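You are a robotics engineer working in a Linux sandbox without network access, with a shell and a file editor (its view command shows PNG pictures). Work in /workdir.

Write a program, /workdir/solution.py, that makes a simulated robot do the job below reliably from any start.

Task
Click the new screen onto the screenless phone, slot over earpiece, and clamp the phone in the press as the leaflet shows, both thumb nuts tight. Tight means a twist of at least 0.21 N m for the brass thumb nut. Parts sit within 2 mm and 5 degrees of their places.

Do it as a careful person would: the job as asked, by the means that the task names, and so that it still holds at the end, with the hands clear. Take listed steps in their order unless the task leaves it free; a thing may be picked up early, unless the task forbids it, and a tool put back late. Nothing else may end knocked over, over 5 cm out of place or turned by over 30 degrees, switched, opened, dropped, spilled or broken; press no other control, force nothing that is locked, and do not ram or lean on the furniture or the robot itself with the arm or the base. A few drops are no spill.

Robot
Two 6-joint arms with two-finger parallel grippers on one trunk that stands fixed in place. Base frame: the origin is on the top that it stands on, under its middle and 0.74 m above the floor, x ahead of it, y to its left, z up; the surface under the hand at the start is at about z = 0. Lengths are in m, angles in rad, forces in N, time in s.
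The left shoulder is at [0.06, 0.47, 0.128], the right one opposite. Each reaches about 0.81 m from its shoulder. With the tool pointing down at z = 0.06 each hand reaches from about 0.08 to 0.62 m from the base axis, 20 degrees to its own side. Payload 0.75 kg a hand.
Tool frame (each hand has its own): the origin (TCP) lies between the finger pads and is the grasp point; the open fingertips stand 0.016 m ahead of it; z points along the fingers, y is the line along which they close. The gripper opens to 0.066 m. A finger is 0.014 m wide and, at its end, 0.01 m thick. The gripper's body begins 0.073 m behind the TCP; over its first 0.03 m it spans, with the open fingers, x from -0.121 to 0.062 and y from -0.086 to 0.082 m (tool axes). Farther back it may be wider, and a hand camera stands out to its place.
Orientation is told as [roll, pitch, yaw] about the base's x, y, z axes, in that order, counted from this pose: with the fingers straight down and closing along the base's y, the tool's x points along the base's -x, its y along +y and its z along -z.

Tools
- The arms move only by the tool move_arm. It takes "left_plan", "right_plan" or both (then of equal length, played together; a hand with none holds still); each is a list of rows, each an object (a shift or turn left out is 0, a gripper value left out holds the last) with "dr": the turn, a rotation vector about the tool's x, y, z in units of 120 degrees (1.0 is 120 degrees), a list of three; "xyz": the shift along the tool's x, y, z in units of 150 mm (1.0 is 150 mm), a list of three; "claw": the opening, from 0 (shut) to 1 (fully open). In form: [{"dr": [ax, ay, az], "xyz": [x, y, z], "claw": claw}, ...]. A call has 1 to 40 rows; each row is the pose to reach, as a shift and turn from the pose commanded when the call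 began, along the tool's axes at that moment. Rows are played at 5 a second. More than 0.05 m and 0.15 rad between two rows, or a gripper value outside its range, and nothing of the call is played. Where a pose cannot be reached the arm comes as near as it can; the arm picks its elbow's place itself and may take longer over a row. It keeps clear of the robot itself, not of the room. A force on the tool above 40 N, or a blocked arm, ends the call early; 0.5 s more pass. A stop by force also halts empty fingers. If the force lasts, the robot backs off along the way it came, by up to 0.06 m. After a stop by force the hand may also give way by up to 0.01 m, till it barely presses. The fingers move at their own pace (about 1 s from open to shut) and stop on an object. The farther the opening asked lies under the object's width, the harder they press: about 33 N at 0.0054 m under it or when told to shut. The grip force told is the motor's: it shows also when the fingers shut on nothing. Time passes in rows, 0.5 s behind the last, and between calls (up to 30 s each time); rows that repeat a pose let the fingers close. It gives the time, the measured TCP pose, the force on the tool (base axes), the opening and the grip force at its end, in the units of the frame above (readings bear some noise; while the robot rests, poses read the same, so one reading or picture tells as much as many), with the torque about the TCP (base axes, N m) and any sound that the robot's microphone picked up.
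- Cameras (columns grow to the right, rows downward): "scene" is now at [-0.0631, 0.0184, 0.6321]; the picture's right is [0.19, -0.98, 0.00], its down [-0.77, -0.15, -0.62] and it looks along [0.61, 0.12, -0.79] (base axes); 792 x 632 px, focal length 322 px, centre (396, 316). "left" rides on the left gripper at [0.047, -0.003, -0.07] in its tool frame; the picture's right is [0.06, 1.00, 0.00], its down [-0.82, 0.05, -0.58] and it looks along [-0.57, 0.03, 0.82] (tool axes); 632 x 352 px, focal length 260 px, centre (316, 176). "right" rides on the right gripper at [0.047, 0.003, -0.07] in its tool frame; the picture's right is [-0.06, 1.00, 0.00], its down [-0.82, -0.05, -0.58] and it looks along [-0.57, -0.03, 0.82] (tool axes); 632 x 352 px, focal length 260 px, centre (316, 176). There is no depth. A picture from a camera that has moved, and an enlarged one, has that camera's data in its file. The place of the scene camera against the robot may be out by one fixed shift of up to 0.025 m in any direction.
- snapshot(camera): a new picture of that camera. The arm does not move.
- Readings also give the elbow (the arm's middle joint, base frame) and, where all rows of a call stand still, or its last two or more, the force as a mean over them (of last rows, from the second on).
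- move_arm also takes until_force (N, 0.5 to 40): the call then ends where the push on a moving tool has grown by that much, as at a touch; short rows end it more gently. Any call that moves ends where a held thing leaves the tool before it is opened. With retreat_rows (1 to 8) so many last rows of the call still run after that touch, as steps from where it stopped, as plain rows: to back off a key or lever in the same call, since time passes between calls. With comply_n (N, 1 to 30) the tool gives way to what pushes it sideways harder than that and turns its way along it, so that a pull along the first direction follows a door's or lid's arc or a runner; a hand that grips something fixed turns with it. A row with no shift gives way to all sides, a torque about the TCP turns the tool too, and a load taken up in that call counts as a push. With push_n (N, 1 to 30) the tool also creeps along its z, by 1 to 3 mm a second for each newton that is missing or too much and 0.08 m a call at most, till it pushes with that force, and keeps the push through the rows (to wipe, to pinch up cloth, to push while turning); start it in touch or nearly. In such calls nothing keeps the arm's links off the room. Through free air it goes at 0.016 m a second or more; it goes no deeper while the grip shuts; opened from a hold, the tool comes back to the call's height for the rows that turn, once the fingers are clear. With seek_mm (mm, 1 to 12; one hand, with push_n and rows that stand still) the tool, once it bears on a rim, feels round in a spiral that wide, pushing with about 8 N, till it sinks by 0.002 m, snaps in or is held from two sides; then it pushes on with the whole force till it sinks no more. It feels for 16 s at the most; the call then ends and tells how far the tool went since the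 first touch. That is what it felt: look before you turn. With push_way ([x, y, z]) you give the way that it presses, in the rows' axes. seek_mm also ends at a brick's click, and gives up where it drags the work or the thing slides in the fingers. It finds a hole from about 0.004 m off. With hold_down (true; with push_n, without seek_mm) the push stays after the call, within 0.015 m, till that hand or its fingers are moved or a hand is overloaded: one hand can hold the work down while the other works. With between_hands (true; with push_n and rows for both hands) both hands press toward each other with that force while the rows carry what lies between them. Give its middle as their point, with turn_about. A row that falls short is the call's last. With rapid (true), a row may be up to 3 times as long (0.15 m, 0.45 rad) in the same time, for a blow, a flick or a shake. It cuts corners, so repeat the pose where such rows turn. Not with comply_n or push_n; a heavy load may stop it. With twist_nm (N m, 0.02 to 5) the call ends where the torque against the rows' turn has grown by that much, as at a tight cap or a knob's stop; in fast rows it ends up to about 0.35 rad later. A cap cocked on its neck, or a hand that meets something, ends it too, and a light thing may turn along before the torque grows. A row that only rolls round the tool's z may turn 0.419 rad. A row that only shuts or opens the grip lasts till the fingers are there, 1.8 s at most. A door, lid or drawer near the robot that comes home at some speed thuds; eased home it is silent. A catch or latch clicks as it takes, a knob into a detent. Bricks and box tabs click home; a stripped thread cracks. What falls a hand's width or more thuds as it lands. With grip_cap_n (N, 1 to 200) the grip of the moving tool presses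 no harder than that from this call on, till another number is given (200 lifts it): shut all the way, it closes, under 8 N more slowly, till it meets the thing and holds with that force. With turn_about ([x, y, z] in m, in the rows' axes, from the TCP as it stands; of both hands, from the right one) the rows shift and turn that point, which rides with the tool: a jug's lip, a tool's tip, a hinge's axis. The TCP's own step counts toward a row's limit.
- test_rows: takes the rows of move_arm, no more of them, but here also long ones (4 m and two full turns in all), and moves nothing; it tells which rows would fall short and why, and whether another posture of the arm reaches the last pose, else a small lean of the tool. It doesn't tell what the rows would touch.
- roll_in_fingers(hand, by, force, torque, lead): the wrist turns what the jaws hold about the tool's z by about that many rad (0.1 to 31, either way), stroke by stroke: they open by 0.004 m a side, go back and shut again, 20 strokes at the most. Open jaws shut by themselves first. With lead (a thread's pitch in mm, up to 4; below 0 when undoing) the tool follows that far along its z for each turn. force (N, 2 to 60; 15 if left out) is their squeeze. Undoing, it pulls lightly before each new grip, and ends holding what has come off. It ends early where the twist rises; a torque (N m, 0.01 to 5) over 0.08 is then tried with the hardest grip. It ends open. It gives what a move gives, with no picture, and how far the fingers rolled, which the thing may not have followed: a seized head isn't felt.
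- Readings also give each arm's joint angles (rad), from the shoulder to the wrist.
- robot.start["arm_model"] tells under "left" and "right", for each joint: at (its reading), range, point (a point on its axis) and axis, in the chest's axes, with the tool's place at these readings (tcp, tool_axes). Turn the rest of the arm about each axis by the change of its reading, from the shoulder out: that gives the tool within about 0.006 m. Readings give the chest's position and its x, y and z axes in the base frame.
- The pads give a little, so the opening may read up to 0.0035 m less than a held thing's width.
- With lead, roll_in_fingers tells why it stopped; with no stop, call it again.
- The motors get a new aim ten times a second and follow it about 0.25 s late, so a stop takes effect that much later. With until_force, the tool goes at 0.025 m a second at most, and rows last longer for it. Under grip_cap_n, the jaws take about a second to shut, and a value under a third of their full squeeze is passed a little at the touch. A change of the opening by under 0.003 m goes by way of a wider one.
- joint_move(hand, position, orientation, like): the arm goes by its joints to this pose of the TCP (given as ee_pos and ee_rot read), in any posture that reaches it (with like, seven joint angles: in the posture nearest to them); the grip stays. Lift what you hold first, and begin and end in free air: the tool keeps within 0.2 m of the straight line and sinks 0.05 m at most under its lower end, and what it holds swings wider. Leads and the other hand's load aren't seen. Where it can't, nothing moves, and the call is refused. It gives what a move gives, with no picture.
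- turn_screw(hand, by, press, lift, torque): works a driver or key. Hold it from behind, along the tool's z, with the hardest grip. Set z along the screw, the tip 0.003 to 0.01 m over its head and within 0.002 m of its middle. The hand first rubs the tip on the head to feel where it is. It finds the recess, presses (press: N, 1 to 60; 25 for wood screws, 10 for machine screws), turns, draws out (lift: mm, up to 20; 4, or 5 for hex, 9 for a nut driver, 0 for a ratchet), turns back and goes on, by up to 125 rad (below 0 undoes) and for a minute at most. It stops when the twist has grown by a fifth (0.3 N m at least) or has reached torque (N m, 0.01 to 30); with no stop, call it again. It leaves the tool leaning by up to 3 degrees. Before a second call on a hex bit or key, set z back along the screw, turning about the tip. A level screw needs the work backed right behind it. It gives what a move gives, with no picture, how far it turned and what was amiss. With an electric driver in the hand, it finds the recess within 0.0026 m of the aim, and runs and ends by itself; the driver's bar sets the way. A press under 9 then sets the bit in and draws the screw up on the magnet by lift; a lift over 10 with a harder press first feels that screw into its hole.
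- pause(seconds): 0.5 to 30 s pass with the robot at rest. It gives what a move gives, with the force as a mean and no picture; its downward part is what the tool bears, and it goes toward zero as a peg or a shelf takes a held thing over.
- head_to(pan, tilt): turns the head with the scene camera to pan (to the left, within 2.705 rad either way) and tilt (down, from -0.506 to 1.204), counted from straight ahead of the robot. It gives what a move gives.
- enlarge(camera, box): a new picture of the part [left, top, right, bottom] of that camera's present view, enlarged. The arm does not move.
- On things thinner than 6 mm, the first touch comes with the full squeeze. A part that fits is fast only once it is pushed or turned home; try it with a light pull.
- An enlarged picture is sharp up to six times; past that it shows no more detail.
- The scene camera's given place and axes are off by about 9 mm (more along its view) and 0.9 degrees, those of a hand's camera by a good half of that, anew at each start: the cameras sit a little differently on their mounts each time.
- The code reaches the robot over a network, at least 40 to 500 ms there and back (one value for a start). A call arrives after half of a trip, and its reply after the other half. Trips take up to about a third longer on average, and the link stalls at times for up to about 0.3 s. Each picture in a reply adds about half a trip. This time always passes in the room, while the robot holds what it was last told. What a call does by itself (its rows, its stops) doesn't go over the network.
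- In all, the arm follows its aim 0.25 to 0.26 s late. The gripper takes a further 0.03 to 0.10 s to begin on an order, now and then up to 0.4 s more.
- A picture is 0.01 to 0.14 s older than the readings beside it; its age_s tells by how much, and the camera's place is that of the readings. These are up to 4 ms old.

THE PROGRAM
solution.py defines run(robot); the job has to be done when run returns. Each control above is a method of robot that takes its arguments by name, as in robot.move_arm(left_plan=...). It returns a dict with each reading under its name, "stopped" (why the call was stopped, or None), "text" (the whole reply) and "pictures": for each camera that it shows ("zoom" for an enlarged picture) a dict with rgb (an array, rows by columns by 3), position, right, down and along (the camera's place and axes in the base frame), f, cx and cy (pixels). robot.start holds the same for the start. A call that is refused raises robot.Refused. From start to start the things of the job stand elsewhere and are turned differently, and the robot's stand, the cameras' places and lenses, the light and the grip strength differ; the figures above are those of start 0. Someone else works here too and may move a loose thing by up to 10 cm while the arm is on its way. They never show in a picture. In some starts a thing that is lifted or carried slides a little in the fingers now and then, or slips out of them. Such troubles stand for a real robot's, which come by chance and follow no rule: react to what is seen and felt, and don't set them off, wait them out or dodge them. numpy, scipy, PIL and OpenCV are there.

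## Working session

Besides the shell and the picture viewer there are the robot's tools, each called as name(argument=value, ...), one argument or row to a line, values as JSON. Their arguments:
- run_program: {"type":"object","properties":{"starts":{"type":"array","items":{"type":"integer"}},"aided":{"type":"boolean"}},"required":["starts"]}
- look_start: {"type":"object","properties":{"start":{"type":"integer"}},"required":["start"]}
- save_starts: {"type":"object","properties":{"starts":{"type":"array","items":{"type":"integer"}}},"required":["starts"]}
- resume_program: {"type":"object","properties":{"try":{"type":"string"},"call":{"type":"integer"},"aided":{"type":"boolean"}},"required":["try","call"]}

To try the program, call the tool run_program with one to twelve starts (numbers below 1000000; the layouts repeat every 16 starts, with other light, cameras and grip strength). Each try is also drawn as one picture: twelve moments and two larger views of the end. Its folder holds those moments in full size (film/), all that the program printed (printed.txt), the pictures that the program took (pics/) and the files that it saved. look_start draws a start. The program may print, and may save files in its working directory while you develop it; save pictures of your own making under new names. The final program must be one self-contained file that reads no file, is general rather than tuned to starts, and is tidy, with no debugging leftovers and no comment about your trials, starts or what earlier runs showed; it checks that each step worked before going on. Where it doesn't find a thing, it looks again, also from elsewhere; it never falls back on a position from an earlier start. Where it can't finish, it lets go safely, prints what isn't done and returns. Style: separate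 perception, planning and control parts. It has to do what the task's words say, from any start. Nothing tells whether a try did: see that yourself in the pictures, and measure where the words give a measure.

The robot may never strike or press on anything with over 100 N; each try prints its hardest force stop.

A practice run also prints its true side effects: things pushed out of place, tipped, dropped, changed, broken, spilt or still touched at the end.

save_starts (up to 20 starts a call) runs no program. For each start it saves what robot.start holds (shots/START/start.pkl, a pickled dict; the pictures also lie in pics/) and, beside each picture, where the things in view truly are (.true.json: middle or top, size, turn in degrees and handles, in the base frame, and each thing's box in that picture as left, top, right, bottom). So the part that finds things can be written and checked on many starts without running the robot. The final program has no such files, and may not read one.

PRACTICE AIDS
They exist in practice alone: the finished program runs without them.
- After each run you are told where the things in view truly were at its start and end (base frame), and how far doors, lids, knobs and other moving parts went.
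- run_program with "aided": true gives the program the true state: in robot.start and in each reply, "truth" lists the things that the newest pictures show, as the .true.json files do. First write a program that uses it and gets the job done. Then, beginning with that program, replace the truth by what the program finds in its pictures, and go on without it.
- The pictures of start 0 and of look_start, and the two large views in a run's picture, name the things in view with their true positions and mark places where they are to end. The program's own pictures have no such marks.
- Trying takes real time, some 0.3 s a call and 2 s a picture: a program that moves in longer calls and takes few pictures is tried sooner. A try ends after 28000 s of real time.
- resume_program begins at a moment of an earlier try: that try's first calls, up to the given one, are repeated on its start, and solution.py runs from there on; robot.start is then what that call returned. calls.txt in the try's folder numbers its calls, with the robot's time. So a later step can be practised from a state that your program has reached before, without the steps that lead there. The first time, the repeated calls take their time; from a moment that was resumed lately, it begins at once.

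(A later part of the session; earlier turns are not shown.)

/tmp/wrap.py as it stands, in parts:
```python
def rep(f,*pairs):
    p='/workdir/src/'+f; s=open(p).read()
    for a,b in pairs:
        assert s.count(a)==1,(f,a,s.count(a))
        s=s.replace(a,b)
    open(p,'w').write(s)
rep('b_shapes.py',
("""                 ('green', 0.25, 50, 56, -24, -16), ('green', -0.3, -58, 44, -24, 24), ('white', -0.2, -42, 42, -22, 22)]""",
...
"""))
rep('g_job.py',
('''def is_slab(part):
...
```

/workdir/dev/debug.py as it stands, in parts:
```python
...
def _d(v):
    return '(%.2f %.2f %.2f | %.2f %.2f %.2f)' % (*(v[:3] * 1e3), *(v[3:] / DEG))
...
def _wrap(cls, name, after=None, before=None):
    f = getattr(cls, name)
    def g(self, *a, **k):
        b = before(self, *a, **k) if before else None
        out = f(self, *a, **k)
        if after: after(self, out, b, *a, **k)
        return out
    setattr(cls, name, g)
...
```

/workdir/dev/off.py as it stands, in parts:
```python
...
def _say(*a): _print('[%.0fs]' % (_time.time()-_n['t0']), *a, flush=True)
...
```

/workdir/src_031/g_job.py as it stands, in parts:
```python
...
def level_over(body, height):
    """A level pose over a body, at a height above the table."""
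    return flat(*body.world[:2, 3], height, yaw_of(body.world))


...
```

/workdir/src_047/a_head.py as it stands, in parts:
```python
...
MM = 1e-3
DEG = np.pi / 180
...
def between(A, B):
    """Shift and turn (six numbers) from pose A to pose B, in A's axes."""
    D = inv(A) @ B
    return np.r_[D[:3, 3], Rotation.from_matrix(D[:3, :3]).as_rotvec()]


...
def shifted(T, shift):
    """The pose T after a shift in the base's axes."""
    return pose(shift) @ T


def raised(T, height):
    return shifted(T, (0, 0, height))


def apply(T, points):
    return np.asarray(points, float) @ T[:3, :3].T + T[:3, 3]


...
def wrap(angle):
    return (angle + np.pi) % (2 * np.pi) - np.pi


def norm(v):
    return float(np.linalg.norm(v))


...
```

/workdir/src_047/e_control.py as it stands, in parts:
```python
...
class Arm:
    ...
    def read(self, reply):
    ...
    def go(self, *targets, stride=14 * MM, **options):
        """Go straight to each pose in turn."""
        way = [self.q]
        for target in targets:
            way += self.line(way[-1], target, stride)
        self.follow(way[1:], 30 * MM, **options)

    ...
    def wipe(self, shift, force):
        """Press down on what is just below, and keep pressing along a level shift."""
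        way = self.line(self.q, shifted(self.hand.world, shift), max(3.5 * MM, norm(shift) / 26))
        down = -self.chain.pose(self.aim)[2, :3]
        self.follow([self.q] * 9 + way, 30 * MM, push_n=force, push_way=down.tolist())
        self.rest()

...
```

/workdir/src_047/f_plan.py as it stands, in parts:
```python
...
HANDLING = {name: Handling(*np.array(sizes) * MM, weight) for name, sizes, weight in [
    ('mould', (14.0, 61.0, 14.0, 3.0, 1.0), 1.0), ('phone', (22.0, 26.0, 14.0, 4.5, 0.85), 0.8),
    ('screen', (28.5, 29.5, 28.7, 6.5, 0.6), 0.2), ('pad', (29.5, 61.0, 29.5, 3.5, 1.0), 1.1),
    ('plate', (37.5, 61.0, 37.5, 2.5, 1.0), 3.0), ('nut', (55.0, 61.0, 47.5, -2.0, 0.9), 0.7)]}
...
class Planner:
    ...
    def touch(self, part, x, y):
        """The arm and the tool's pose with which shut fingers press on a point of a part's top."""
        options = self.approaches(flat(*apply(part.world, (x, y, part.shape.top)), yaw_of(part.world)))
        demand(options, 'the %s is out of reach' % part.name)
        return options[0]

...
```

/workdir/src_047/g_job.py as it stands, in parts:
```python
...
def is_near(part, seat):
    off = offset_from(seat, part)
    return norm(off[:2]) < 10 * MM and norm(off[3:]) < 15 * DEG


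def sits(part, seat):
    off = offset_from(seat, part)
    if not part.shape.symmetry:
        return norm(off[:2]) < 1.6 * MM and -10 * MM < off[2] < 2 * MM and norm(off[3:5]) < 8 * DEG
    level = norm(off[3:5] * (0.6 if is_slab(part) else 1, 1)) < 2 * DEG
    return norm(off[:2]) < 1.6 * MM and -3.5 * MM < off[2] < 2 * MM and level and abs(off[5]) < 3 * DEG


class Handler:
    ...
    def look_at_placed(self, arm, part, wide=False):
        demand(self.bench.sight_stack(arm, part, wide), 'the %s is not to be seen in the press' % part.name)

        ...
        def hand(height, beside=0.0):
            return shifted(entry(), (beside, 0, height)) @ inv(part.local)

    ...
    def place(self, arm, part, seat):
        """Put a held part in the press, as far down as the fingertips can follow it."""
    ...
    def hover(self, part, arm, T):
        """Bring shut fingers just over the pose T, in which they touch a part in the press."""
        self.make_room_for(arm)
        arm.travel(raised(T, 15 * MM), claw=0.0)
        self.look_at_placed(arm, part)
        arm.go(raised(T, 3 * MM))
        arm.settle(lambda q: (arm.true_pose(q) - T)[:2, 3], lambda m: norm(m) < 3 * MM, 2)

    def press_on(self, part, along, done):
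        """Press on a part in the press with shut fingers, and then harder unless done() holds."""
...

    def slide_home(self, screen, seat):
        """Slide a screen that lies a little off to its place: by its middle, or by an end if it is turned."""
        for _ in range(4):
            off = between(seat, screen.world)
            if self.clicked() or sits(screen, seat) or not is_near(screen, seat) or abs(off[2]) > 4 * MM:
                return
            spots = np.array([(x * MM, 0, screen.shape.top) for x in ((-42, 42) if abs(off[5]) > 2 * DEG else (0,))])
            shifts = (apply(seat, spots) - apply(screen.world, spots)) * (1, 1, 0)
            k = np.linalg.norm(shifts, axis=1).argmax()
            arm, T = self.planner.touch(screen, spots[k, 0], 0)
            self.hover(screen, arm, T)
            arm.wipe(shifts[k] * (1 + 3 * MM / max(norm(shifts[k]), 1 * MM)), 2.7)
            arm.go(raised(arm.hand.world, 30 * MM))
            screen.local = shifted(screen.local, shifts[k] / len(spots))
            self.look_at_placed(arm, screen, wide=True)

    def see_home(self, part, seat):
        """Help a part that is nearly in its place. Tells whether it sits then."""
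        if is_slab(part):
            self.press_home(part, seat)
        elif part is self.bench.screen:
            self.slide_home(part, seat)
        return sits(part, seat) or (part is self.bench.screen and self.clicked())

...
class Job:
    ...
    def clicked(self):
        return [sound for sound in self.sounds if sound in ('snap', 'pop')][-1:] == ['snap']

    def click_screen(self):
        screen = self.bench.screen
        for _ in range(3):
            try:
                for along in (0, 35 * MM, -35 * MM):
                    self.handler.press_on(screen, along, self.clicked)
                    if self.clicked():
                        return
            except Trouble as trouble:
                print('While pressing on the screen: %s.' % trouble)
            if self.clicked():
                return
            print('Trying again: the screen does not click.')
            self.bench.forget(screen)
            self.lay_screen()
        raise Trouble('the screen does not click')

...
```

```bash
cd /workdir; python3 - <<'E'
exec(open('/tmp/wrap.py').read().split("rep('b_shapes.py'")[0])
rep('g_job.py',
("""    return norm(off[:2]) < 1.6 * MM and -3.5 * MM < off[2] < 2 * MM and level and abs(off[5]) < 3 * DEG
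""","""    straight = abs(off[5]) < (1.2 if part.name == 'screen' else 3) * DEG
    return norm(off[:2]) < 1.6 * MM and -3.5 * MM < off[2] < 2 * MM and level and straight
"""),
('''    def slide_home(self, screen, seat):
        """Slide a screen that lies a little off to its place: by its middle, or by an end if it is turned."""
        for _ in range(4):
            off = between(seat, screen.world)
            if self.clicked() or sits(screen, seat) or not is_near(screen, seat) or abs(off[2]) > 4 * MM:
                return
            spots = np.array([(x * MM, 0, screen.shape.top) for x in ((-42, 42) if abs(off[5]) > 2 * DEG else (0,))])
            shifts = (apply(seat, spots) - apply(screen.world, spots)) * (1, 1, 0)
            k = np.linalg.norm(shifts, axis=1).argmax()
            arm, T = self.planner.touch(screen, spots[k, 0], 0)
            self.hover(screen, arm, T)
            arm.wipe(shifts[k] * (1 + 3 * MM / max(norm(shifts[k]), 1 * MM)), 2.7)
            arm.go(raised(arm.hand.world, 30 * MM))
            screen.local = shifted(screen.local, shifts[k] / len(spots))
            self.look_at_placed(arm, screen, wide=True)
''','''    def slide(self, screen, seat):
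        """Slide the screen toward its seat with shut fingers: by its middle, or by an end if it is turned."""
        turned = abs(between(seat, screen.world)[5]) > 0.8 * DEG
        spots = np.array([(x * MM, 0, screen.shape.top) for x in ((-42, 42) if turned else (0,))])
        shifts = (apply(seat, spots) - apply(screen.world, spots)) * (1, 1, 0)
        k = np.linalg.norm(shifts, axis=1).argmax()
        arm, T = self.planner.touch(screen, spots[k, 0], 0)
        self.hover(screen, arm, T)
        arm.wipe(shifts[k] * (1 + 3 * MM / max(norm(shifts[k]), 1 * MM)), 2.7)
        arm.go(raised(arm.hand.world, 30 * MM))
        screen.local = shifted(screen.local, shifts[k] / len(spots))
        self.look_at_placed(arm, screen, wide=True)

    def slide_home(self, screen, seat):
        """Slide a screen that lies a little off on the phone to its place."""
        for _ in range(5):
            on_phone = is_near(screen, seat) and abs((screen.world - seat)[2, 3]) < 4 * MM
            if self.clicked() or sits(screen, seat) or not on_phone:
                return
            self.slide(screen, seat)
'''))
E
cat > /tmp/exp1.py <<'E'
def experiment(job):
    b=job.bench; seat=level_over(b.phone,HANDLING['screen'].seat)
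    _say('OFF', _d(between(seat,b.screen.world)))
    _wrap(Handler,'slide',lambda s,o,bb,screen,seat:_say('OFF', _d(between(level_over(b.phone,HANDLING['screen'].seat),b.screen.world)), job.sounds))
    _say('SEEHOME', job.handler.see_home(b.screen,seat))
    return 4
E
./build.sh dev "('047_start305',4,105)" 4 /tmp/exp1.py
```

```text
2557 solution.py
```

resume_program(
  try="047_start305",
  call=105,
)

```text
start 305: the program ran to its end; ended at 204 s after 19 calls; force stops 0; side effects: none; picture: runs/048_start305/film.png
truly, at the start (base frame, m): green phone mould middle [0.186, 0.068, 0.006], turned 131.0 degrees; screenless pink phone middle [0.263, -0.263, 0.018], turned -93.0 degrees; black press pad middle [0.241, 0.3, 0.018], turned -92.0 degrees; red pressure plate middle [0.323, 0.297, 0.019], turned -92.0 degrees; new white screen middle [0.348, -0.268, 0.015], turned -93.0 degrees; brass thumb nut middle [0.072, -0.18, 0.008], turned -164.0 degrees; brass thumb nut middle [0.252, -0.158, 0.008], turned 43.0 degrees; grey screen mat middle [0.339, -0.29, 0.007], turned -93.0 degrees; screen press leaflet middle [0.57, 0.109, 0.133], turned -101.0 degrees; grey press mat middle [0.239, 0.3, 0.007], turned -92.0 degrees
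truly, at the end (base frame, m): green phone mould middle [0.32, 0.01, 0.02], turned 90.0 degrees; screenless pink phone middle [0.32, 0.01, 0.026], turned -90.0 degrees; black press pad middle [0.241, 0.3, 0.018], turned -92.0 degrees; red pressure plate middle [0.323, 0.297, 0.019], turned -92.0 degrees; new white screen middle [0.32, 0.01, 0.029], turned -90.0 degrees; brass thumb nut middle [0.072, -0.18, 0.008], turned -164.0 degrees; brass thumb nut middle [0.252, -0.158, 0.008], turned 43.0 degrees; screen press leaflet middle [0.57, 0.109, 0.133], turned -101.0 degrees; grey screen mat middle [0.339, -0.29, 0.007], turned -93.0 degrees; grey press mat middle [0.239, 0.3, 0.007], turned -92.0 degrees
SOUNDS ['snap'] calls 124 real 258
```

```bash
cd /workdir; cut -c1-200 runs/048_start305/log.txt | grep -v "c\.press"
```

```text
[105  191s] OFF (-0.18 -0.27 0.18 | 0.64 0.32 -2.42)
[106  194s]     r travel/hover 10 rows; at (318.8 -30.2 63.5 | -0.1 0.2 87.7) lag [-0.3 -5.3  1.5 -3.   5.7  5.1] F [-2.5, -3.9, -0.4] Tz 0.02 gap 0.0
[108  199s] stack screen True {} hand moved (-0.48 -0.11 -0.10 | -0.03 0.00 0.05) err (2.00 -2.25 1.69 | 0.97 2.10 -5.06)
[108  199s]        part moved (-0.13 -0.49 1.48 | 0.09 0.99 1.89) in press (-0.0 0.6 30.2 | 0.8 1.3 -179.9) in hand (39.1 0.9 -33.3 | 0.7 1.5 -177.8)
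[109  200s]     r go/hover 4 rows; at (318.6 -28.8 47.5 | 0.2 0.2 88.2) lag [-0.3  4.6 -2.   1.7  1.4 -3.7] F [1.0, 1.8, 0.1] Tz -0.02 gap 0.0
[110  205s]     move_arm stopped: None ['heard: snap']
[110  205s]     r wipe/slide 13 rows; at (319.7 -27.7 45.2 | 0.2 0.2 88.6) lag [ 8.3  1.   6.3 -0.2 -6.2  0.3] F [-1.9, -2.8, 1.2] Tz 0.02 gap 0.0
[112  208s]     r go/slide 5 rows; at (320.1 -28.1 74.5 | 0.3 0.4 88.6) lag [-0.4  2.8 -2.2 -0.4  3.9 -0.1] F [0.5, 1.3, 0.7] Tz 0.03 gap 0.0
[114  217s] stack screen True {} hand moved (0.31 -0.26 0.66 | -0.38 0.30 -0.20) err (2.35 -2.58 2.33 | 0.59 2.44 -5.18)
[114  217s]        part moved (-0.15 -0.56 -2.12 | -0.15 -0.59 0.31) in press (0.1 0.1 28.0 | 0.6 0.7 -179.6) in hand (38.5 0.4 -45.3 | 1.3 1.4 -178.6)
[114  217s] OFF (0.08 -0.19 -0.46 | 0.61 0.71 -0.09) ['snap']
[114  217s] SEEHOME True
[114  217s] === step 4 click the screen on
[115  224s]     r travel/park 25 rows; at (298.6 -470.4 220.3 | -0.2 -0.1 -0.0) lag [ 1.5 -5.8  3.6 -3.7  0.8  1.9] F [-1.4, -0.5, -0.9] Tz 0.0 gap 0.0
[117  233s]     l travel/hover 27 rows; at (319.5 5.0 61.0 | -0.1 0.0 -90.0) lag [ 0.9  1.5 -3.   1.6  3.3 -3. ] F [-0.8, 1.7, -0.7] Tz 0.02 gap 0.2
[119  238s] stack screen True {} hand moved (0.14 -0.66 0.35 | 0.12 0.06 -0.08) err (0.54 -0.10 -0.70 | 1.23 -0.40 -1.30)
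[119  238s]        part moved (0.01 0.07 -0.07 | 0.19 -0.60 -0.34) in press (0.1 0.1 28.0 | 0.8 0.1 -180.0) in hand (-4.2 1.6 -32.6 | 1.0 0.0 -0.2)
[120  241s]     l go/hover 3 rows; at (320.0 5.7 49.0 | -0.0 0.1 -89.5) lag [ 0.2  0.2 -0.9 -0.7  2.5  4.8] F [-0.4, 0.8, -0.3] Tz -0.01 gap 0.2
[121  244s]     l sink/press_on 5 rows; at (319.8 5.7 45.8 | -0.1 0.3 -89.6) lag [  0.2 -28.9   0.7   0.2  -2.9  -0.7] F [-2.9, 4.9, 8.9] Tz -0.03 gap 0.2
[122  247s]     l go/press_on 6 rows; at (320.3 5.5 74.5 | 0.1 0.2 -89.7) lag [ 0.9  2.9 -0.6 -3.2  0.2  2.3] F [-0.5, 0.6, -0.4] Tz 0.0 gap 0.2
[124  258s] stack screen True {} hand moved (0.30 0.20 0.25 | 0.06 0.10 0.02) err (0.84 0.08 -0.43 | 1.30 -0.31 -1.24)
[124  258s]        part moved (0.01 0.08 -0.10 | 0.01 0.03 0.02) in press (0.1 -0.0 27.9 | 0.8 0.1 -180.0) in hand (-3.3 -0.2 -46.4 | 0.8 -0.2 -0.4)
[124  258s] === saved state 5 at call 124
[124  258s] SOUNDS ['snap'] calls 124 real 258
```

```bash
cd /workdir; python3 - <<'E'
exec(open('/tmp/wrap.py').read().split("rep('b_shapes.py'")[0])
rep('g_job.py',
('''        screen = self.bench.screen
        for _ in range(3):
            try:
                for along in (0, 35 * MM, -35 * MM):
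                    self.handler.press_on(screen, along, self.clicked)
                    if self.clicked():
                        return
            except Trouble as trouble:
''','''        """Press in the middle and at the ends. A screen that does not click then is caught on the phone's rim."""
        screen = self.bench.screen
        for _ in range(6):
            try:
                for along in (0, 35 * MM, -35 * MM):
                    self.handler.press_on(screen, along, self.clicked)
                    if self.clicked():
                        return
                self.handler.slide(screen, level_over(self.bench.phone, HANDLING['screen'].seat))
            except Trouble as trouble:
'''))
E
sed -n '/=== step 7/,/=== step 8/p' runs/047_start304/log.txt | grep -v "c\.press" | sed 's/lag \[[^]]*\]//; s/ err (.*//' | cut -c1-200 | head -120
```

```text
[151  610s] === step 7 run the nuts down
[151  610s] plan nut ('0.06', 'left', 'grasp', '(0.0 0.0 17.8 | 0.0 0.0 0.0)', 'goal', '(318.6 140.4 55.0 | 0.0 0.0 -45.2)')
[151  610s] plan nut ('1.10', 'right', 'grasp', '(0.0 0.0 17.8 | 0.0 0.0 0.0)', 'goal', '(318.0 -27.6 55.0 | 0.0 0.0 59.8)')
[151  611s] plan nut ('0.03', 'right', 'grasp', '(0.0 0.0 17.8 | 0.0 0.0 0.0)', 'goal', '(318.0 -27.6 55.0 | 0.0 0.0 59.8)')
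[151  611s] plan nut ('4.15', 'right', 'grasp', '(-7.9 0.0 20.1 | 0.0 -30.0 0.0)', 'goal', '(318.6 140.4 55.0 | 0.0 0.0 59.8)')
[151  611s] plan nut ('0.06', 'left', 'grasp', '(0.0 0.0 17.8 | 0.0 0.0 0.0)', 'goal', '(318.6 140.4 55.0 | 0.0 0.0 -45.2)')
[152  614s]     l travel/pick 16 rows; at (138.4 37.4 78.4 | -0.2 0.2 -74.8)  F [0.3, -1.1, 0.4] Tz -0.02 gap 43.8
[153  615s] part nut True {} hand moved (0.45 -0.02 0.30 | -0.06 -0.67 -0.05)
[153  615s]        c.nut:0.98/78
[153  615s]        tip in part [-4.26 -1.11 62.28]
[154  617s]     l go/pick 5 rows; at (138.9 38.3 38.5 | -0.1 0.1 -74.9)  F [-0.7, -1.4, -0.4] Tz -0.01 gap 43.8
[155  618s] part nut True {} hand moved (-0.76 -0.21 0.53 | 0.07 0.06 0.00)
[155  618s]        c.nut:0.98/78
[155  618s]        tip in part [-3.96 -0.54 22.15]
[156  620s]     l go/pick 7 rows; at (138.6 37.0 16.8 | -0.2 0.0 -74.9)  F [-0.7, 0.6, -0.4] Tz 0.03 gap 43.8
[157  621s]     l nudge/settle 3 rows; at (138.7 37.0 17.5 | -0.2 0.1 -74.9)  F [-0.4, -1.4, -0.2] Tz 0.01 gap 43.8
[158  622s]     l grip/pick/attempt 1 rows; at (138.9 37.6 17.5 | -0.0 0.3 -74.9)  F [0.6, 1.6, -0.1] Tz 0.0 gap 28.5
[159  626s]     l travel/carry 15 rows; at (233.2 139.0 78.3 | -0.2 0.3 -45.2)  F [1.2, -2.6, -0.6] Tz 0.04 gap 28.5
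[160  628s] held nut True c.nut:0.94/71 moved (0.26 -0.03 -0.11 | 1.23 -0.30 0.00) in hand (0.4 0.4 -17.6 | 1.3 -0.6 -0.1)
[161  631s]     l go/bring_over 11 rows; at (318.9 141.5 92.8 | -1.1 0.8 -45.1)  F [0.5, -0.9, -1.6] Tz 0.02 gap 28.5
[163  638s] stack nut True {} hand moved (-0.56 -0.72 -0.97 | 0.62 0.22 0.14)
[163  638s]        part moved (-0.16 -0.18 0.01 | -0.67 0.50 0.00) in press (84.1 0.3 76.1 | -1.0 0.8 -135.2) in hand (0.2 0.2 -17.6 | 0.6 -0.1 -0.1)
[164  640s]     l go/bring_over 3 rows; at (319.3 140.9 83.8 | -0.5 0.1 -45.1)  F [-0.2, 1.9, -0.4] Tz 0.02 gap 28.5
[166  644s] stack nut True {} hand moved (-0.08 -0.10 0.08 | 0.01 -0.01 0.06)
[166  644s]        part moved (0.01 -0.01 -0.00 | -0.05 -0.11 0.00) in press (84.3 -0.7 66.1 | 0.2 -0.2 -135.0) in hand (0.2 0.2 -17.6 | 0.6 -0.2 -0.1)
[167  646s]     l sink/enter 5 rows; at (318.4 140.7 73.7 | -0.3 1.4 -45.2)  F [0.8, -0.7, -1.9] Tz -0.02 gap 28.5
[169  650s] stack nut True {} hand moved (-0.14 -0.16 0.06 | -0.01 0.04 0.08)
[169  650s]        part moved (0.12 -0.04 0.10 | -0.18 -0.43 -0.00) in press (84.2 0.4 56.1 | 0.1 0.6 -135.2) in hand (0.4 0.2 -17.5 | 0.4 -0.7 -0.1)
[170  651s]     l grip/let_go/place 1 rows; at (318.1 140.7 73.8 | -0.3 1.5 -45.4)  F [0.4, 0.3, -0.7] Tz 0.02 gap 35.5
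[171  652s]     l go/let_go 5 rows; at (317.8 141.0 107.8 | -0.3 1.7 -45.4)  F [0.8, -1.4, 0.1] Tz 0.02 gap 35.5
[173  656s] stack nut True {} hand moved (0.04 0.45 -0.02 | -0.14 -0.03 -0.09)
[173  656s]        part moved (0.34 0.08 0.55 | 0.68 -0.49 -0.00) in press (84.1 0.1 55.5 | 0.8 0.1 -135.2) in hand (2.6 -0.1 -52.2 | 0.9 -1.4 -0.2)
[174  658s]     l travel/go_to 7 rows; at (319.0 141.8 95.0 | 0.2 0.1 -51.7)  F [-2.2, 2.5, 0.1] Tz 0.0 gap 40.3
[176  661s] nut nut True {} hand moved (-0.22 -0.48 1.16 | -0.74 -0.35 0.10)
[176  661s]        nut in press (84.0 0.1 55.4 | -0.1 0.0 -0.0) moved (0.00 0.00 0.43 | -0.00 -0.00 0.00)
[177  662s]     l go/go_to 6 rows; at (317.6 140.5 70.1 | -0.0 0.2 -51.9)  F [0.1, 1.1, -0.6] Tz 0.01 gap 40.3
[178  663s]     l nudge/settle 3 rows; at (318.3 140.9 70.2 | 0.2 0.1 -51.9)  F [-1.1, 1.6, -0.8] Tz 0.02 gap 40.3
[179  665s]     l roll_to/spin/run_down 7 rows; at (318.7 142.0 71.2 | 0.4 -0.2 73.5)  F [-1.8, 0.9, -0.7] Tz 0.01 gap 38.4
[180  666s]     l grip/take_hold/spin 1 rows; at (319.3 141.9 71.4 | 0.4 -0.2 73.8)  F [-0.3, 0.0, 0.0] Tz 0.04 gap 28.5
[181  669s]     l roll_to/spin/run_down 11 rows; at (318.3 140.8 70.8 | -0.2 -0.3 -173.8)  F [0.0, 0.8, 0.8] Tz 0.04 gap 28.5
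[182  672s]     l roll_to/spin/run_down 12 rows; at (318.5 141.6 71.1 | 0.4 -0.2 73.3)  F [0.3, -0.8, -0.4] Tz 0.03 gap 38.2
[183  673s]     l grip/take_hold/spin 1 rows; at (319.0 141.5 71.1 | 0.2 -0.2 73.6)  F [1.2, -1.7, 0.5] Tz -0.01 gap 28.7
[184  675s]     l roll_to/spin/run_down 11 rows; at (318.9 141.2 70.7 | -0.1 -0.4 -173.9)  F [0.6, -1.8, 0.0] Tz 0.07 gap 28.6
[185  678s]     l roll_to/spin/run_down 12 rows; at (318.6 141.7 70.9 | 0.5 -0.2 73.4)  F [-0.2, 0.6, -1.3] Tz 0.02 gap 38.0
[186  679s]     l grip/take_hold/spin 1 rows; at (319.2 141.8 71.0 | 0.5 -0.2 73.7)  F [0.7, -0.4, 0.3] Tz 0.01 gap 29.2
[187  683s]     l roll_to/spin/run_down 11 rows; at (318.2 141.1 70.2 | -0.3 -0.3 -173.8)  F [-1.1, -0.4, -0.8] Tz 0.04 gap 29.2
[188  686s]     l roll_to/spin/run_down 12 rows; at (318.1 141.9 70.7 | 0.5 -0.4 73.4)  F [0.1, -0.5, -0.6] Tz 0.0 gap 38.2
[189  688s]     l grip/take_hold/spin 1 rows; at (319.0 141.7 70.8 | 0.4 -0.2 73.7)  F [0.3, -0.5, -0.1] Tz -0.05 gap 29.0
[190  691s]     l roll_to/spin/run_down 11 rows; at (318.6 141.1 70.1 | -0.3 -0.4 -174.1)  F [1.3, -2.2, 0.1] Tz 0.02 gap 29.0
[191  694s]     l roll_to/spin/run_down 12 rows; at (318.8 141.6 70.2 | 0.4 -0.2 73.1)  F [0.2, -0.4, -0.7] Tz 0.01 gap 37.7
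[192  695s]     l grip/take_hold/spin 1 rows; at (319.1 141.7 70.5 | 0.4 -0.2 73.4)  F [0.3, 0.8, 0.4] Tz -0.02 gap 28.4
[193  699s]     l roll_to/spin/run_down 11 rows; at (318.6 141.0 70.0 | -0.2 -0.4 -173.9)  F [0.8, -1.9, 0.1] Tz 0.05 gap 28.4
[194  702s]     l roll_to/spin/run_down 12 rows; at (318.5 142.0 70.4 | 0.6 -0.4 73.4)  F [0.1, -0.6, -1.0] Tz 0.01 gap 38.3
[195  704s]     l grip/take_hold/spin 1 rows; at (319.6 142.2 70.4 | 0.5 -0.3 73.7)  F [1.3, -0.5, 0.8] Tz -0.06 gap 28.7
[196  708s]     l roll_to/spin/run_down 11 rows; at (318.0 140.7 70.1 | -0.3 -0.4 -173.9)  F [-0.1, 0.1, 0.1] Tz 0.06 gap 28.6
[197  711s]     l roll_to/spin/run_down 12 rows; at (319.0 141.3 70.2 | 0.4 -0.2 73.4)  F [1.3, -2.5, 0.4] Tz 0.02 gap 38.6
[198  713s]     l grip/take_hold/spin 1 rows; at (319.1 141.5 70.3 | 0.4 -0.3 73.7)  F [-0.2, -0.6, -0.7] Tz -0.02 gap 29.1
[199  716s]     l roll_to/spin/run_down 11 rows; at (318.7 140.9 69.9 | -0.2 -0.5 -173.8)  F [-0.5, -0.1, 0.1] Tz 0.07 gap 28.9
[200  719s]     l roll_to/spin/run_down 12 rows; at (318.5 141.7 70.0 | 0.6 -0.3 73.3)  F [1.5, -2.0, 0.3] Tz 0.02 gap 38.3
[201  721s]     l grip/take_hold/spin 1 rows; at (319.4 141.7 70.1 | 0.4 -0.2 73.6)  F [2.5, -1.8, 0.4] Tz -0.03 gap 28.9
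[202  725s]     l roll_to/spin/run_down 11 rows; at (318.4 140.8 69.8 | -0.2 -0.3 -174.1)  F [0.4, -1.0, 1.0] Tz 0.05 gap 28.9
[203  728s]     l roll_to/spin/run_down 7 rows; at (317.8 140.7 69.4 | 0.1 0.3 -51.0)  F [-0.2, 1.2, 0.1] Tz -0.03 gap 38.3
[205  737s] nut nut True {} hand moved (-0.26 0.09 0.08 | -0.06 -0.01 -0.29)
[205  737s]        nut in press (84.0 0.1 48.3 | -0.2 0.0 -0.0) moved (-0.00 0.00 0.19 | -0.00 -0.00 0.00)
[205  739s] plan nut ('1.10', 'right', 'grasp', '(0.0 0.0 17.8 | 0.0 0.0 0.0)', 'goal', '(318.0 -27.6 55.0 | 0.0 0.0 59.8)')
[206  743s]     l travel/park 19 rows; at (299.3 470.2 220.9 | -0.1 -0.2 -0.1)  F [-0.8, -0.1, -0.1] Tz 0.0 gap 38.3
[208  753s]     r travel/pick 30 rows; at (444.2 -219.2 77.8 | -0.0 -0.1 149.9)  F [0.4, 0.4, 0.3] Tz 0.05 gap 44.2
[209  755s] part nut True {} hand moved (-0.06 0.85 0.27 | -0.16 1.11 -0.00)
[209  755s]        c.nut:0.96/79
[209  755s]        tip in part [-2.64  0.17 61.79]
[210  758s]     r go/pick 5 rows; at (444.7 -219.4 38.5 | -0.1 -0.3 150.0)  F [2.3, 0.8, 0.3] Tz -0.02 gap 44.2
[211  761s] part nut True {} hand moved (1.32 0.15 -0.62 | 0.05 -0.32 -0.00)
[211  761s]        c.nut:0.96/79
[211  761s]        tip in part [-4.16 -0.74 23.23]
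[212  764s]     r go/pick 7 rows; at (444.4 -220.6 17.3 | 0.1 -0.1 150.2)  F [1.4, 0.3, 0.1] Tz 0.0 gap 44.2
[213  765s]     r grip/pick/attempt 1 rows; at (444.5 -220.5 17.4 | 0.1 -0.1 150.2)  F [-0.2, -0.4, 0.2] Tz -0.01 gap 29.0
[215  778s]     r travel/carry 41 rows; at (231.0 -27.2 78.2 | 0.2 -0.0 60.2)  F [-0.2, -0.3, -1.4] Tz 0.01 gap 29.0
[216  781s] held nut True c.nut:0.97/74 moved (0.18 0.18 0.06 | 0.04 0.79 -0.00) in hand (-0.4 -0.1 -17.3 | -0.1 0.9 -0.2)
[217  786s]     r go/bring_over 11 rows; at (317.0 -27.8 92.0 | 0.3 -0.6 59.9)  F [-0.2, -0.5, -0.3] Tz 0.0 gap 29.0
[219  793s] stack nut True {} hand moved (-0.40 4.85 -1.52 | 3.25 0.33 0.88)
[219  793s]        part moved (-0.41 0.00 0.39 | -0.05 0.58 -0.00) in press (-82.6 4.8 76.6 | -3.2 1.0 -31.1) in hand (-0.8 -0.1 -16.9 | -0.1 1.5 -0.2)
[220  796s]     r go/bring_over 3 rows; at (317.6 -26.8 81.7 | 0.0 -1.6 60.0)  F [0.8, 2.0, -0.1] Tz 0.02 gap 29.0
[222  801s] stack nut True {} hand moved (-0.43 -0.26 -0.19 | 0.20 -0.06 0.31)
[222  801s]        part moved (-0.02 0.00 0.04 | 0.06 0.04 0.00) in press (-83.3 0.2 65.0 | -0.4 -0.2 -30.3) in hand (-0.9 -0.1 -16.9 | -0.1 1.5 -0.2)
[223  803s]     r sink/enter 5 rows; at (317.9 -26.3 79.7 | -0.0 -1.4 59.7)  F [-1.1, -2.8, 4.0] Tz 0.0 gap 29.0
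[225  807s] stack nut True {} hand moved (-0.03 -0.16 -0.17 | 0.18 0.10 0.14)
[225  807s]        part moved (0.02 0.01 -0.03 | 0.04 0.03 -0.00) in press (-83.2 0.2 63.0 | -0.4 0.2 -30.4) in hand (-0.8 -0.1 -16.9 | -0.0 1.5 -0.2)
[226  809s]     r sink/enter 5 rows; at (317.9 -26.3 80.1 | -0.1 -1.2 59.5)  F [-0.7, 2.0, 1.1] Tz 0.0 gap 29.0
[228  813s] stack nut True {} hand moved (-0.24 0.16 -0.07 | 0.13 0.07 0.01)
[228  813s]        part moved (-0.07 0.01 0.09 | 0.05 -0.01 0.00) in press (-83.0 0.5 63.3 | -0.3 0.3 -30.5) in hand (-0.9 -0.1 -16.8 | 0.0 1.5 -0.2)
[229  815s]     r go/enter 3 rows; at (317.6 -26.5 80.1 | 0.2 -1.5 59.9)  F [0.7, 3.0, -0.9] Tz 0.01 gap 29.0
[230  816s]     r nudge/settle 3 rows; at (318.6 -26.7 80.2 | -0.1 -1.5 60.2)  F [-0.7, -1.8, -0.9] Tz 0.0 gap 29.0
[232  820s] stack nut True {} hand moved (0.05 0.23 -0.07 | 0.14 0.10 0.11)
[232  820s]        part moved (0.18 0.01 -0.19 | 0.05 -0.17 -0.00) in press (-83.3 -0.1 63.3 | -0.3 -0.1 -29.9) in hand (-0.7 -0.1 -17.0 | 0.1 1.3 -0.2)
[233  822s]     r sink/enter 5 rows; at (317.9 -26.2 80.0 | -0.1 -1.4 60.1)  F [-1.9, -4.4, 2.9] Tz 0.0 gap 29.0
[235  826s] stack nut True {} hand moved (-0.03 0.05 -0.04 | 0.13 0.10 0.05)
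[235  826s]        part moved (0.01 0.00 0.02 | -0.01 -0.09 -0.00) in press (-82.9 0.3 63.0 | -0.3 -0.1 -29.9) in hand (-0.7 -0.1 -17.0 | 0.1 1.3 -0.2)
[236  828s]     r sink/enter 5 rows; at (317.6 -25.6 80.1 | 0.0 -1.2 60.0)  F [0.0, 0.6, -0.5] Tz -0.01 gap 29.0
[238  832s] stack nut True {} hand moved (-0.04 0.18 0.02 | 0.08 0.00 -0.02)
[238  832s]        part moved (0.00 -0.01 0.00 | -0.01 -0.01 -0.00) in press (-82.2 0.8 63.1 | -0.2 -0.0 -30.0) in hand (-0.7 -0.1 -17.0 | 0.0 1.2 -0.2)
[239  833s]     r go/enter 3 rows; at (317.5 -27.2 80.3 | -0.1 -1.3 59.9)  F [2.9, 4.5, 0.3] Tz 0.0 gap 29.0
[240  835s]     r nudge/settle 3 rows; at (318.0 -28.2 80.7 | -0.2 -1.1 60.1)  F [0.4, -0.3, -2.4] Tz 0.02 gap 29.0
[242  838s] stack nut True {} hand moved (-0.22 0.45 -0.02 | 0.08 -0.00 0.01)
[242  838s]        part moved (-0.06 0.00 0.04 | -0.02 0.12 0.00) in press (-84.7 0.6 63.8 | -0.4 0.2 -29.9) in hand (-0.8 -0.1 -17.0 | 0.0 1.4 -0.2)
[243  840s]     r sink/enter 5 rows; at (317.6 -27.4 80.3 | -0.3 -0.9 60.2)  F [-0.5, -0.9, 3.6] Tz 0.01 gap 29.0
[245  844s] stack nut True {} hand moved (0.09 0.10 -0.02 | 0.14 -0.02 0.06)
[245  844s]        part moved (0.03 -0.00 -0.02 | -0.04 -0.03 -0.00) in press (-84.4 0.8 63.3 | -0.6 0.3 -29.9) in hand (-0.7 -0.1 -17.0 | -0.0 1.3 -0.2)
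[246  845s]     r sink/enter 5 rows; at (317.7 -27.1 80.3 | -0.4 -0.8 60.2)  F [1.2, 1.0, 3.5] Tz 0.02 gap 29.0
[248  849s] stack nut True {} hand moved (0.02 -0.00 -0.06 | 0.12 -0.00 0.07)
[248  849s]        part moved (0.03 -0.02 -0.04 | -0.09 -0.02 -0.00) in press (-84.0 0.5 63.3 | -0.8 0.5 -29.9) in hand (-0.7 -0.1 -17.0 | -0.1 1.3 -0.2)
[249  851s]     r go/enter 3 rows; at (318.5 -27.6 81.0 | 0.0 -1.3 60.0)  F [1.9, 3.8, -0.7] Tz 0.05 gap 29.0
[251  854s] stack nut True {} hand moved (0.22 0.27 -0.00 | 0.11 -0.02 0.03)
[251  854s]        part moved (-0.06 0.00 0.06 | 0.02 0.07 0.00) in press (-84.4 0.1 64.0 | -0.3 0.0 -30.0) in hand (-0.8 -0.1 -17.0 | -0.1 1.4 -0.2)
[252  856s]     r sink/enter 5 rows; at (317.7 -28.1 80.1 | 0.1 -0.8 60.1)  F [0.1, -0.5, 6.6] Tz -0.01 gap 29.0
[254  860s] stack nut True {} hand moved (-0.32 -0.18 -0.11 | 0.14 -0.12 0.10)
[254  860s]        part moved (-0.04 0.01 0.04 | 0.02 0.04 0.00) in press (-84.8 0.4 63.3 | -0.3 0.4 -30.0) in hand (-0.8 -0.1 -16.9 | -0.1 1.4 -0.2)
[255  861s]     r sink/enter 5 rows; at (318.0 -28.7 81.1 | 0.0 -0.6 59.9)  F [-1.7, -3.3, -1.3] Tz 0.03 gap 29.0
[257  865s] stack nut True {} hand moved (-0.59 0.47 -0.08 | 0.06 -0.15 0.05)
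[257  865s]        part moved (0.12 -0.01 -0.15 | -0.05 -0.06 -0.00) in press (-84.8 0.4 64.1 | -0.3 0.5 -30.2) in hand (-0.7 -0.1 -17.1 | -0.1 1.4 -0.2)
[258  866s]     r go/enter 3 rows; at (317.9 -26.8 81.3 | 0.1 -1.2 59.8)  F [1.9, 4.0, -1.1] Tz 0.0 gap 29.0
```

```bash
cd /workdir; sed -n '/^\[219/,/=== step 8/p' runs/047_start304/log.txt | sed 's/lag \[[^]]*\]//' | cut -c1-200 | grep -v "roll_to\|take_hold" | awk 'NR<9 || /^\[(25[7-9]|2[6-9]|30)/' | head -100
```

```text
[219  793s] stack nut True {} hand moved (-0.40 4.85 -1.52 | 3.25 0.33 0.88) err (5.54 -0.30 -0.52 | 4.10 1.76 -2.12)
[219  793s]        c.press:0.71/73 c.mould:0.85/32 c.pad:0.74/13 c.plate:0.78/53 c.nut:0.94/75 f.press:0.93/119 f.mould:0.85/69 f.phone:0.00/21 f.screen:0.91/22 f.pad:0.58/55 f.plate:0.99/96 f.nut:0.9
[219  793s]        part moved (-0.41 0.00 0.39 | -0.05 0.58 -0.00) in press (-82.6 4.8 76.6 | -3.2 1.0 -31.1) in hand (-0.8 -0.1 -16.9 | -0.1 1.5 -0.2)
[220  796s]     r go/bring_over 3 rows; at (317.6 -26.8 81.7 | 0.0 -1.6 60.0)  F [0.8, 2.0, -0.1] Tz 0.02 gap 29.0
[222  801s] stack nut True {} hand moved (-0.43 -0.26 -0.19 | 0.20 -0.06 0.31) err (5.46 -0.52 -0.56 | 3.98 1.76 -1.96)
[222  801s]        c.press:0.65/72 c.mould:0.98/28 c.pad:0.89/13 c.plate:0.73/46 c.nut:0.96/75 f.press:0.93/117 f.mould:0.88/69 f.phone:0.00/21 f.screen:0.88/24 f.pad:0.63/51 f.plate:1.00/90 f.nut:0.9
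[222  801s]        part moved (-0.02 0.00 0.04 | 0.06 0.04 0.00) in press (-83.3 0.2 65.0 | -0.4 -0.2 -30.3) in hand (-0.9 -0.1 -16.9 | -0.1 1.5 -0.2)
[223  803s]     r sink/enter 5 rows; at (317.9 -26.3 79.7 | -0.0 -1.4 59.7)  F [-1.1, -2.8, 4.0] Tz 0.0 gap 29.0
[257  865s] stack nut True {} hand moved (-0.59 0.47 -0.08 | 0.06 -0.15 0.05) err (4.55 1.12 -0.93 | 5.20 1.82 -1.35)
[257  865s]        c.press:0.65/72 c.mould:0.96/29 c.pad:1.00/11 c.plate:0.76/46 c.nut:0.95/75 f.press:0.92/117 f.mould:0.89/69 f.phone:0.00/22 f.screen:0.59/34 f.pad:0.33/39 f.plate:1.00/88 f.nut:0.9
[257  865s]        part moved (0.12 -0.01 -0.15 | -0.05 -0.06 -0.00) in press (-84.8 0.4 64.1 | -0.3 0.5 -30.2) in hand (-0.7 -0.1 -17.1 | -0.1 1.4 -0.2)
[258  866s]     r go/enter 3 rows; at (317.9 -26.8 81.3 | 0.1 -1.2 59.8)  F [1.9, 4.0, -1.1] Tz 0.0 gap 29.0
[258  866s] Trying again: the nut does not go in.
[259  870s]     r travel/carry 16 rows; at (446.1 -220.3 32.3 | 0.0 -1.5 -0.0)  F [-0.2, 0.6, -0.8] Tz -0.02 gap 29.0
[260  872s]     r go/set_down 7 rows; at (445.2 -219.8 18.0 | 0.2 -1.4 -0.1)  F [-0.2, -0.5, 2.2] Tz -0.04 gap 29.0
[261  873s]     r grip/let_go/set_down 1 rows; at (445.3 -219.7 18.0 | 0.3 -1.4 -0.1)  F [0.1, 1.1, -0.4] Tz 0.01 gap 36.1
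[262  874s]     r go/let_go 5 rows; at (444.9 -219.8 53.7 | 0.3 -1.3 -0.1)  F [0.5, 0.1, 0.9] Tz -0.01 gap 36.1
[263  875s]     r grip/back_out/install 1 rows; at (445.0 -219.7 53.8 | 0.3 -1.3 -0.2)  F [0.9, -0.1, -0.8] Tz 0.01 gap 43.9
[264  877s]     r travel/park 18 rows; at (299.4 -467.8 221.3 | 0.1 0.1 0.1)  F [-0.6, 0.5, -0.3] Tz 0.0 gap 43.9
[267  882s] find nut True (444.1 -220.9 2.6 | 0.2 0.3 0.0) f.nut:0.96/81
[268  888s]     r travel/inspect 38 rows; at (439.5 -219.4 73.7 | -0.2 -0.2 -179.9)  F [1.3, 0.4, -0.6] Tz -0.01 gap 43.9
[270  892s] stack nut True {} hand moved (1.43 2.65 1.80 | 1.29 -0.40 -0.67) err (-0.04 8.61 1.98 | -1.13 -0.68 -3.32)
[270  892s]        c.nut:0.98/79 f.nut:0.96/82
[270  892s]        part moved (3.18 -1.00 -2.35 | -1.38 -0.94 0.00) in press (-278.7 -130.9 -1.3 | 0.1 -0.4 -89.1) in hand (-8.0 2.8 -73.5 | -1.3 -0.8 180.0)
[270  892s] plan nut ('1.16', 'right', 'grasp', '(0.0 0.0 17.8 | 0.0 0.0 0.0)', 'goal', '(318.0 -27.6 55.0 | 0.0 0.0 59.8)')
[271  895s]     r travel/pick 12 rows; at (447.3 -221.8 78.2 | -0.0 0.0 150.7)  F [1.2, 1.4, 0.9] Tz -0.01 gap 43.9
[272  896s] part nut True {} hand moved (-1.00 0.02 0.07 | 0.18 0.16 0.01) err (1.20 7.17 1.19 | -1.57 0.77 -3.08)
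[272  896s]        c.nut:0.97/79
[272  896s]        tip in part [-3.36 -0.65 62.39]
[273  897s]     r go/pick 5 rows; at (445.9 -222.5 39.8 | 0.1 0.0 150.8)  F [-2.6, -1.2, 0.0] Tz 0.0 gap 43.9
[274  899s] part nut True {} hand moved (1.15 0.04 -0.64 | 0.02 -0.27 0.00) err (2.45 7.05 0.41 | -1.57 0.39 -3.21)
[274  899s]        c.nut:0.97/79
[274  899s]        tip in part [-4.51  0.65 24.66]
[275  900s]     r go/pick 7 rows; at (446.8 -222.3 18.2 | 0.2 -0.1 150.9)  F [0.0, -0.6, -1.4] Tz 0.01 gap 43.9
[276  901s]     r grip/pick/attempt 1 rows; at (446.9 -222.2 18.4 | 0.2 -0.1 150.9)  F [-0.3, -0.7, 0.1] Tz -0.02 gap 28.9
[278  909s]     r travel/carry 41 rows; at (231.4 -27.4 79.4 | 0.2 0.2 60.2)  F [1.6, 3.0, -1.4] Tz 0.0 gap 28.9
[279  910s] held nut True c.nut:0.97/73 moved (0.18 -0.21 0.38 | -0.09 0.82 -0.00) in hand (0.3 -0.1 -18.0 | -0.3 1.0 -0.2)
[280  913s]     r go/bring_over 10 rows; at (317.7 -28.5 94.2 | 0.5 -0.9 59.8)  F [-0.8, -1.0, -1.4] Tz 0.03 gap 28.9
[282  918s] stack nut True {} hand moved (1.24 -4.98 0.21 | -4.04 0.33 -1.31) err (6.33 -5.61 -0.58 | -0.30 2.16 -3.18)
[282  918s]        c.press:0.88/74 c.mould:0.73/27 c.pad:0.93/14 c.plate:0.98/46 c.nut:0.98/73 f.press:0.92/128 f.mould:0.93/69 f.phone:0.00/22 f.screen:0.54/35 f.pad:0.47/37 f.plate:0.96/108 f.nut:0.
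[282  918s]        part moved (-0.30 -0.06 0.30 | -0.25 0.41 -0.00) in press (-87.7 -2.2 76.3 | 3.9 0.7 -28.7) in hand (0.0 -0.2 -17.7 | -0.5 1.4 -0.2)
[283  920s]     r go/bring_over 3 rows; at (316.2 -27.8 84.1 | 0.7 -1.3 60.3)  F [0.0, 0.0, -0.5] Tz -0.01 gap 28.9
[284  922s]     r nudge/settle 3 rows; at (318.0 -28.0 82.0 | 0.2 -1.4 60.3)  F [2.4, 2.4, -0.6] Tz 0.0 gap 28.9
[286  925s] stack nut True {} hand moved (-0.04 0.03 -0.02 | 0.07 -0.18 -0.03) err (6.12 -5.29 -0.37 | 0.21 1.89 -3.17)
[286  925s]        c.press:0.92/73 c.mould:0.65/29 c.pad:0.65/11 c.plate:0.93/46 c.nut:0.97/74 f.press:0.93/117 f.mould:0.93/69 f.phone:0.00/23 f.screen:0.51/37 f.pad:0.59/37 f.plate:0.99/90 f.nut:0.9
[286  925s]        part moved (-0.01 0.05 0.07 | 0.08 -0.19 -0.00) in press (-83.9 -0.2 64.4 | -0.4 -0.5 -29.6) in hand (0.0 -0.1 -17.6 | -0.4 1.2 -0.2)
[287  927s]     r sink/enter 5 rows; at (317.6 -27.7 74.4 | 0.2 -0.8 60.4)  F [0.9, 1.3, -1.0] Tz -0.05 gap 28.9
[289  931s] stack nut True {} hand moved (0.43 -0.19 0.16 | -0.18 0.01 -0.04) err (6.54 -5.49 -0.22 | 0.04 1.91 -3.20)
[289  931s]        c.press:0.92/74 c.mould:0.66/28 c.pad:0.46/10 c.plate:0.96/47 c.nut:0.97/73 f.press:0.96/116 f.mould:0.88/69 f.phone:0.00/23 f.screen:0.51/37 f.pad:0.50/37 f.plate:1.00/85 f.nut:0.9
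[289  931s]        part moved (0.17 -0.01 -0.14 | 0.15 -0.04 0.00) in press (-84.2 0.4 56.5 | -0.1 0.3 -29.5) in hand (0.2 -0.1 -17.8 | -0.3 1.1 -0.2)
[290  933s]     r grip/let_go/place 1 rows; at (317.6 -28.3 74.3 | 0.4 -0.8 60.5)  F [0.2, 0.1, -0.9] Tz 0.0 gap 36.1
[291  934s]     r go/let_go 5 rows; at (316.2 -28.7 109.0 | 0.5 -0.7 60.7)  F [0.3, 0.8, -0.5] Tz 0.02 gap 36.1
[293  937s] stack nut True {} hand moved (0.06 -0.15 0.17 | -0.11 -0.13 0.10) err (6.40 -5.04 -0.06 | 0.31 1.77 -2.94)
[293  937s]        c.press:0.98/83 c.mould:0.86/28 c.pad:0.86/24 c.plate:0.93/63 c.nut:0.98/79 f.press:0.95/117 f.mould:0.93/69 f.phone:0.00/23 f.screen:0.49/38 f.pad:0.52/36 f.plate:1.00/94 f.nut:0.9
[293  937s]        part moved (0.24 0.07 0.74 | -0.98 -0.14 -0.00) in press (-84.0 0.3 55.7 | -1.0 0.1 -29.5) in hand (1.0 -1.3 -53.1 | -1.5 1.0 -0.4)
[294  939s]     r travel/go_to 6 rows; at (317.0 -28.2 94.6 | 0.0 0.3 59.7)  F [0.1, 0.1, -0.3] Tz -0.01 gap 40.0
[296  942s] nut nut True {} hand moved (0.20 -0.41 0.34 | -0.44 -0.13 -0.20) err (6.50 -5.58 0.31 | -0.10 1.64 -3.14)
[296  942s]        c.press:0.95/81 c.mould:0.57/27 c.pad:0.75/18 c.plate:1.00/62 c.nut:0.96/78 f.press:0.96/117 f.mould:0.95/69 f.phone:0.00/22 f.screen:0.53/37 f.pad:0.48/36 f.plate:1.00/89 f.nut:0.9
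[296  942s]        nut in press (-84.0 0.2 55.6 | -0.2 0.0 -0.0) moved (0.00 0.01 0.56 | -0.00 0.00 0.00)
[297  943s]     r go/go_to 6 rows; at (316.6 -28.5 70.3 | -0.1 0.2 59.9)  F [-0.7, -1.5, -0.1] Tz -0.02 gap 40.0
[298  944s]     r nudge/settle 3 rows; at (318.0 -27.1 70.5 | -0.2 -0.2 59.9)  F [1.8, 2.1, 0.7] Tz 0.04 gap 40.0
```

View /workdir/runs/047_start304/fit_222_stack.jpg

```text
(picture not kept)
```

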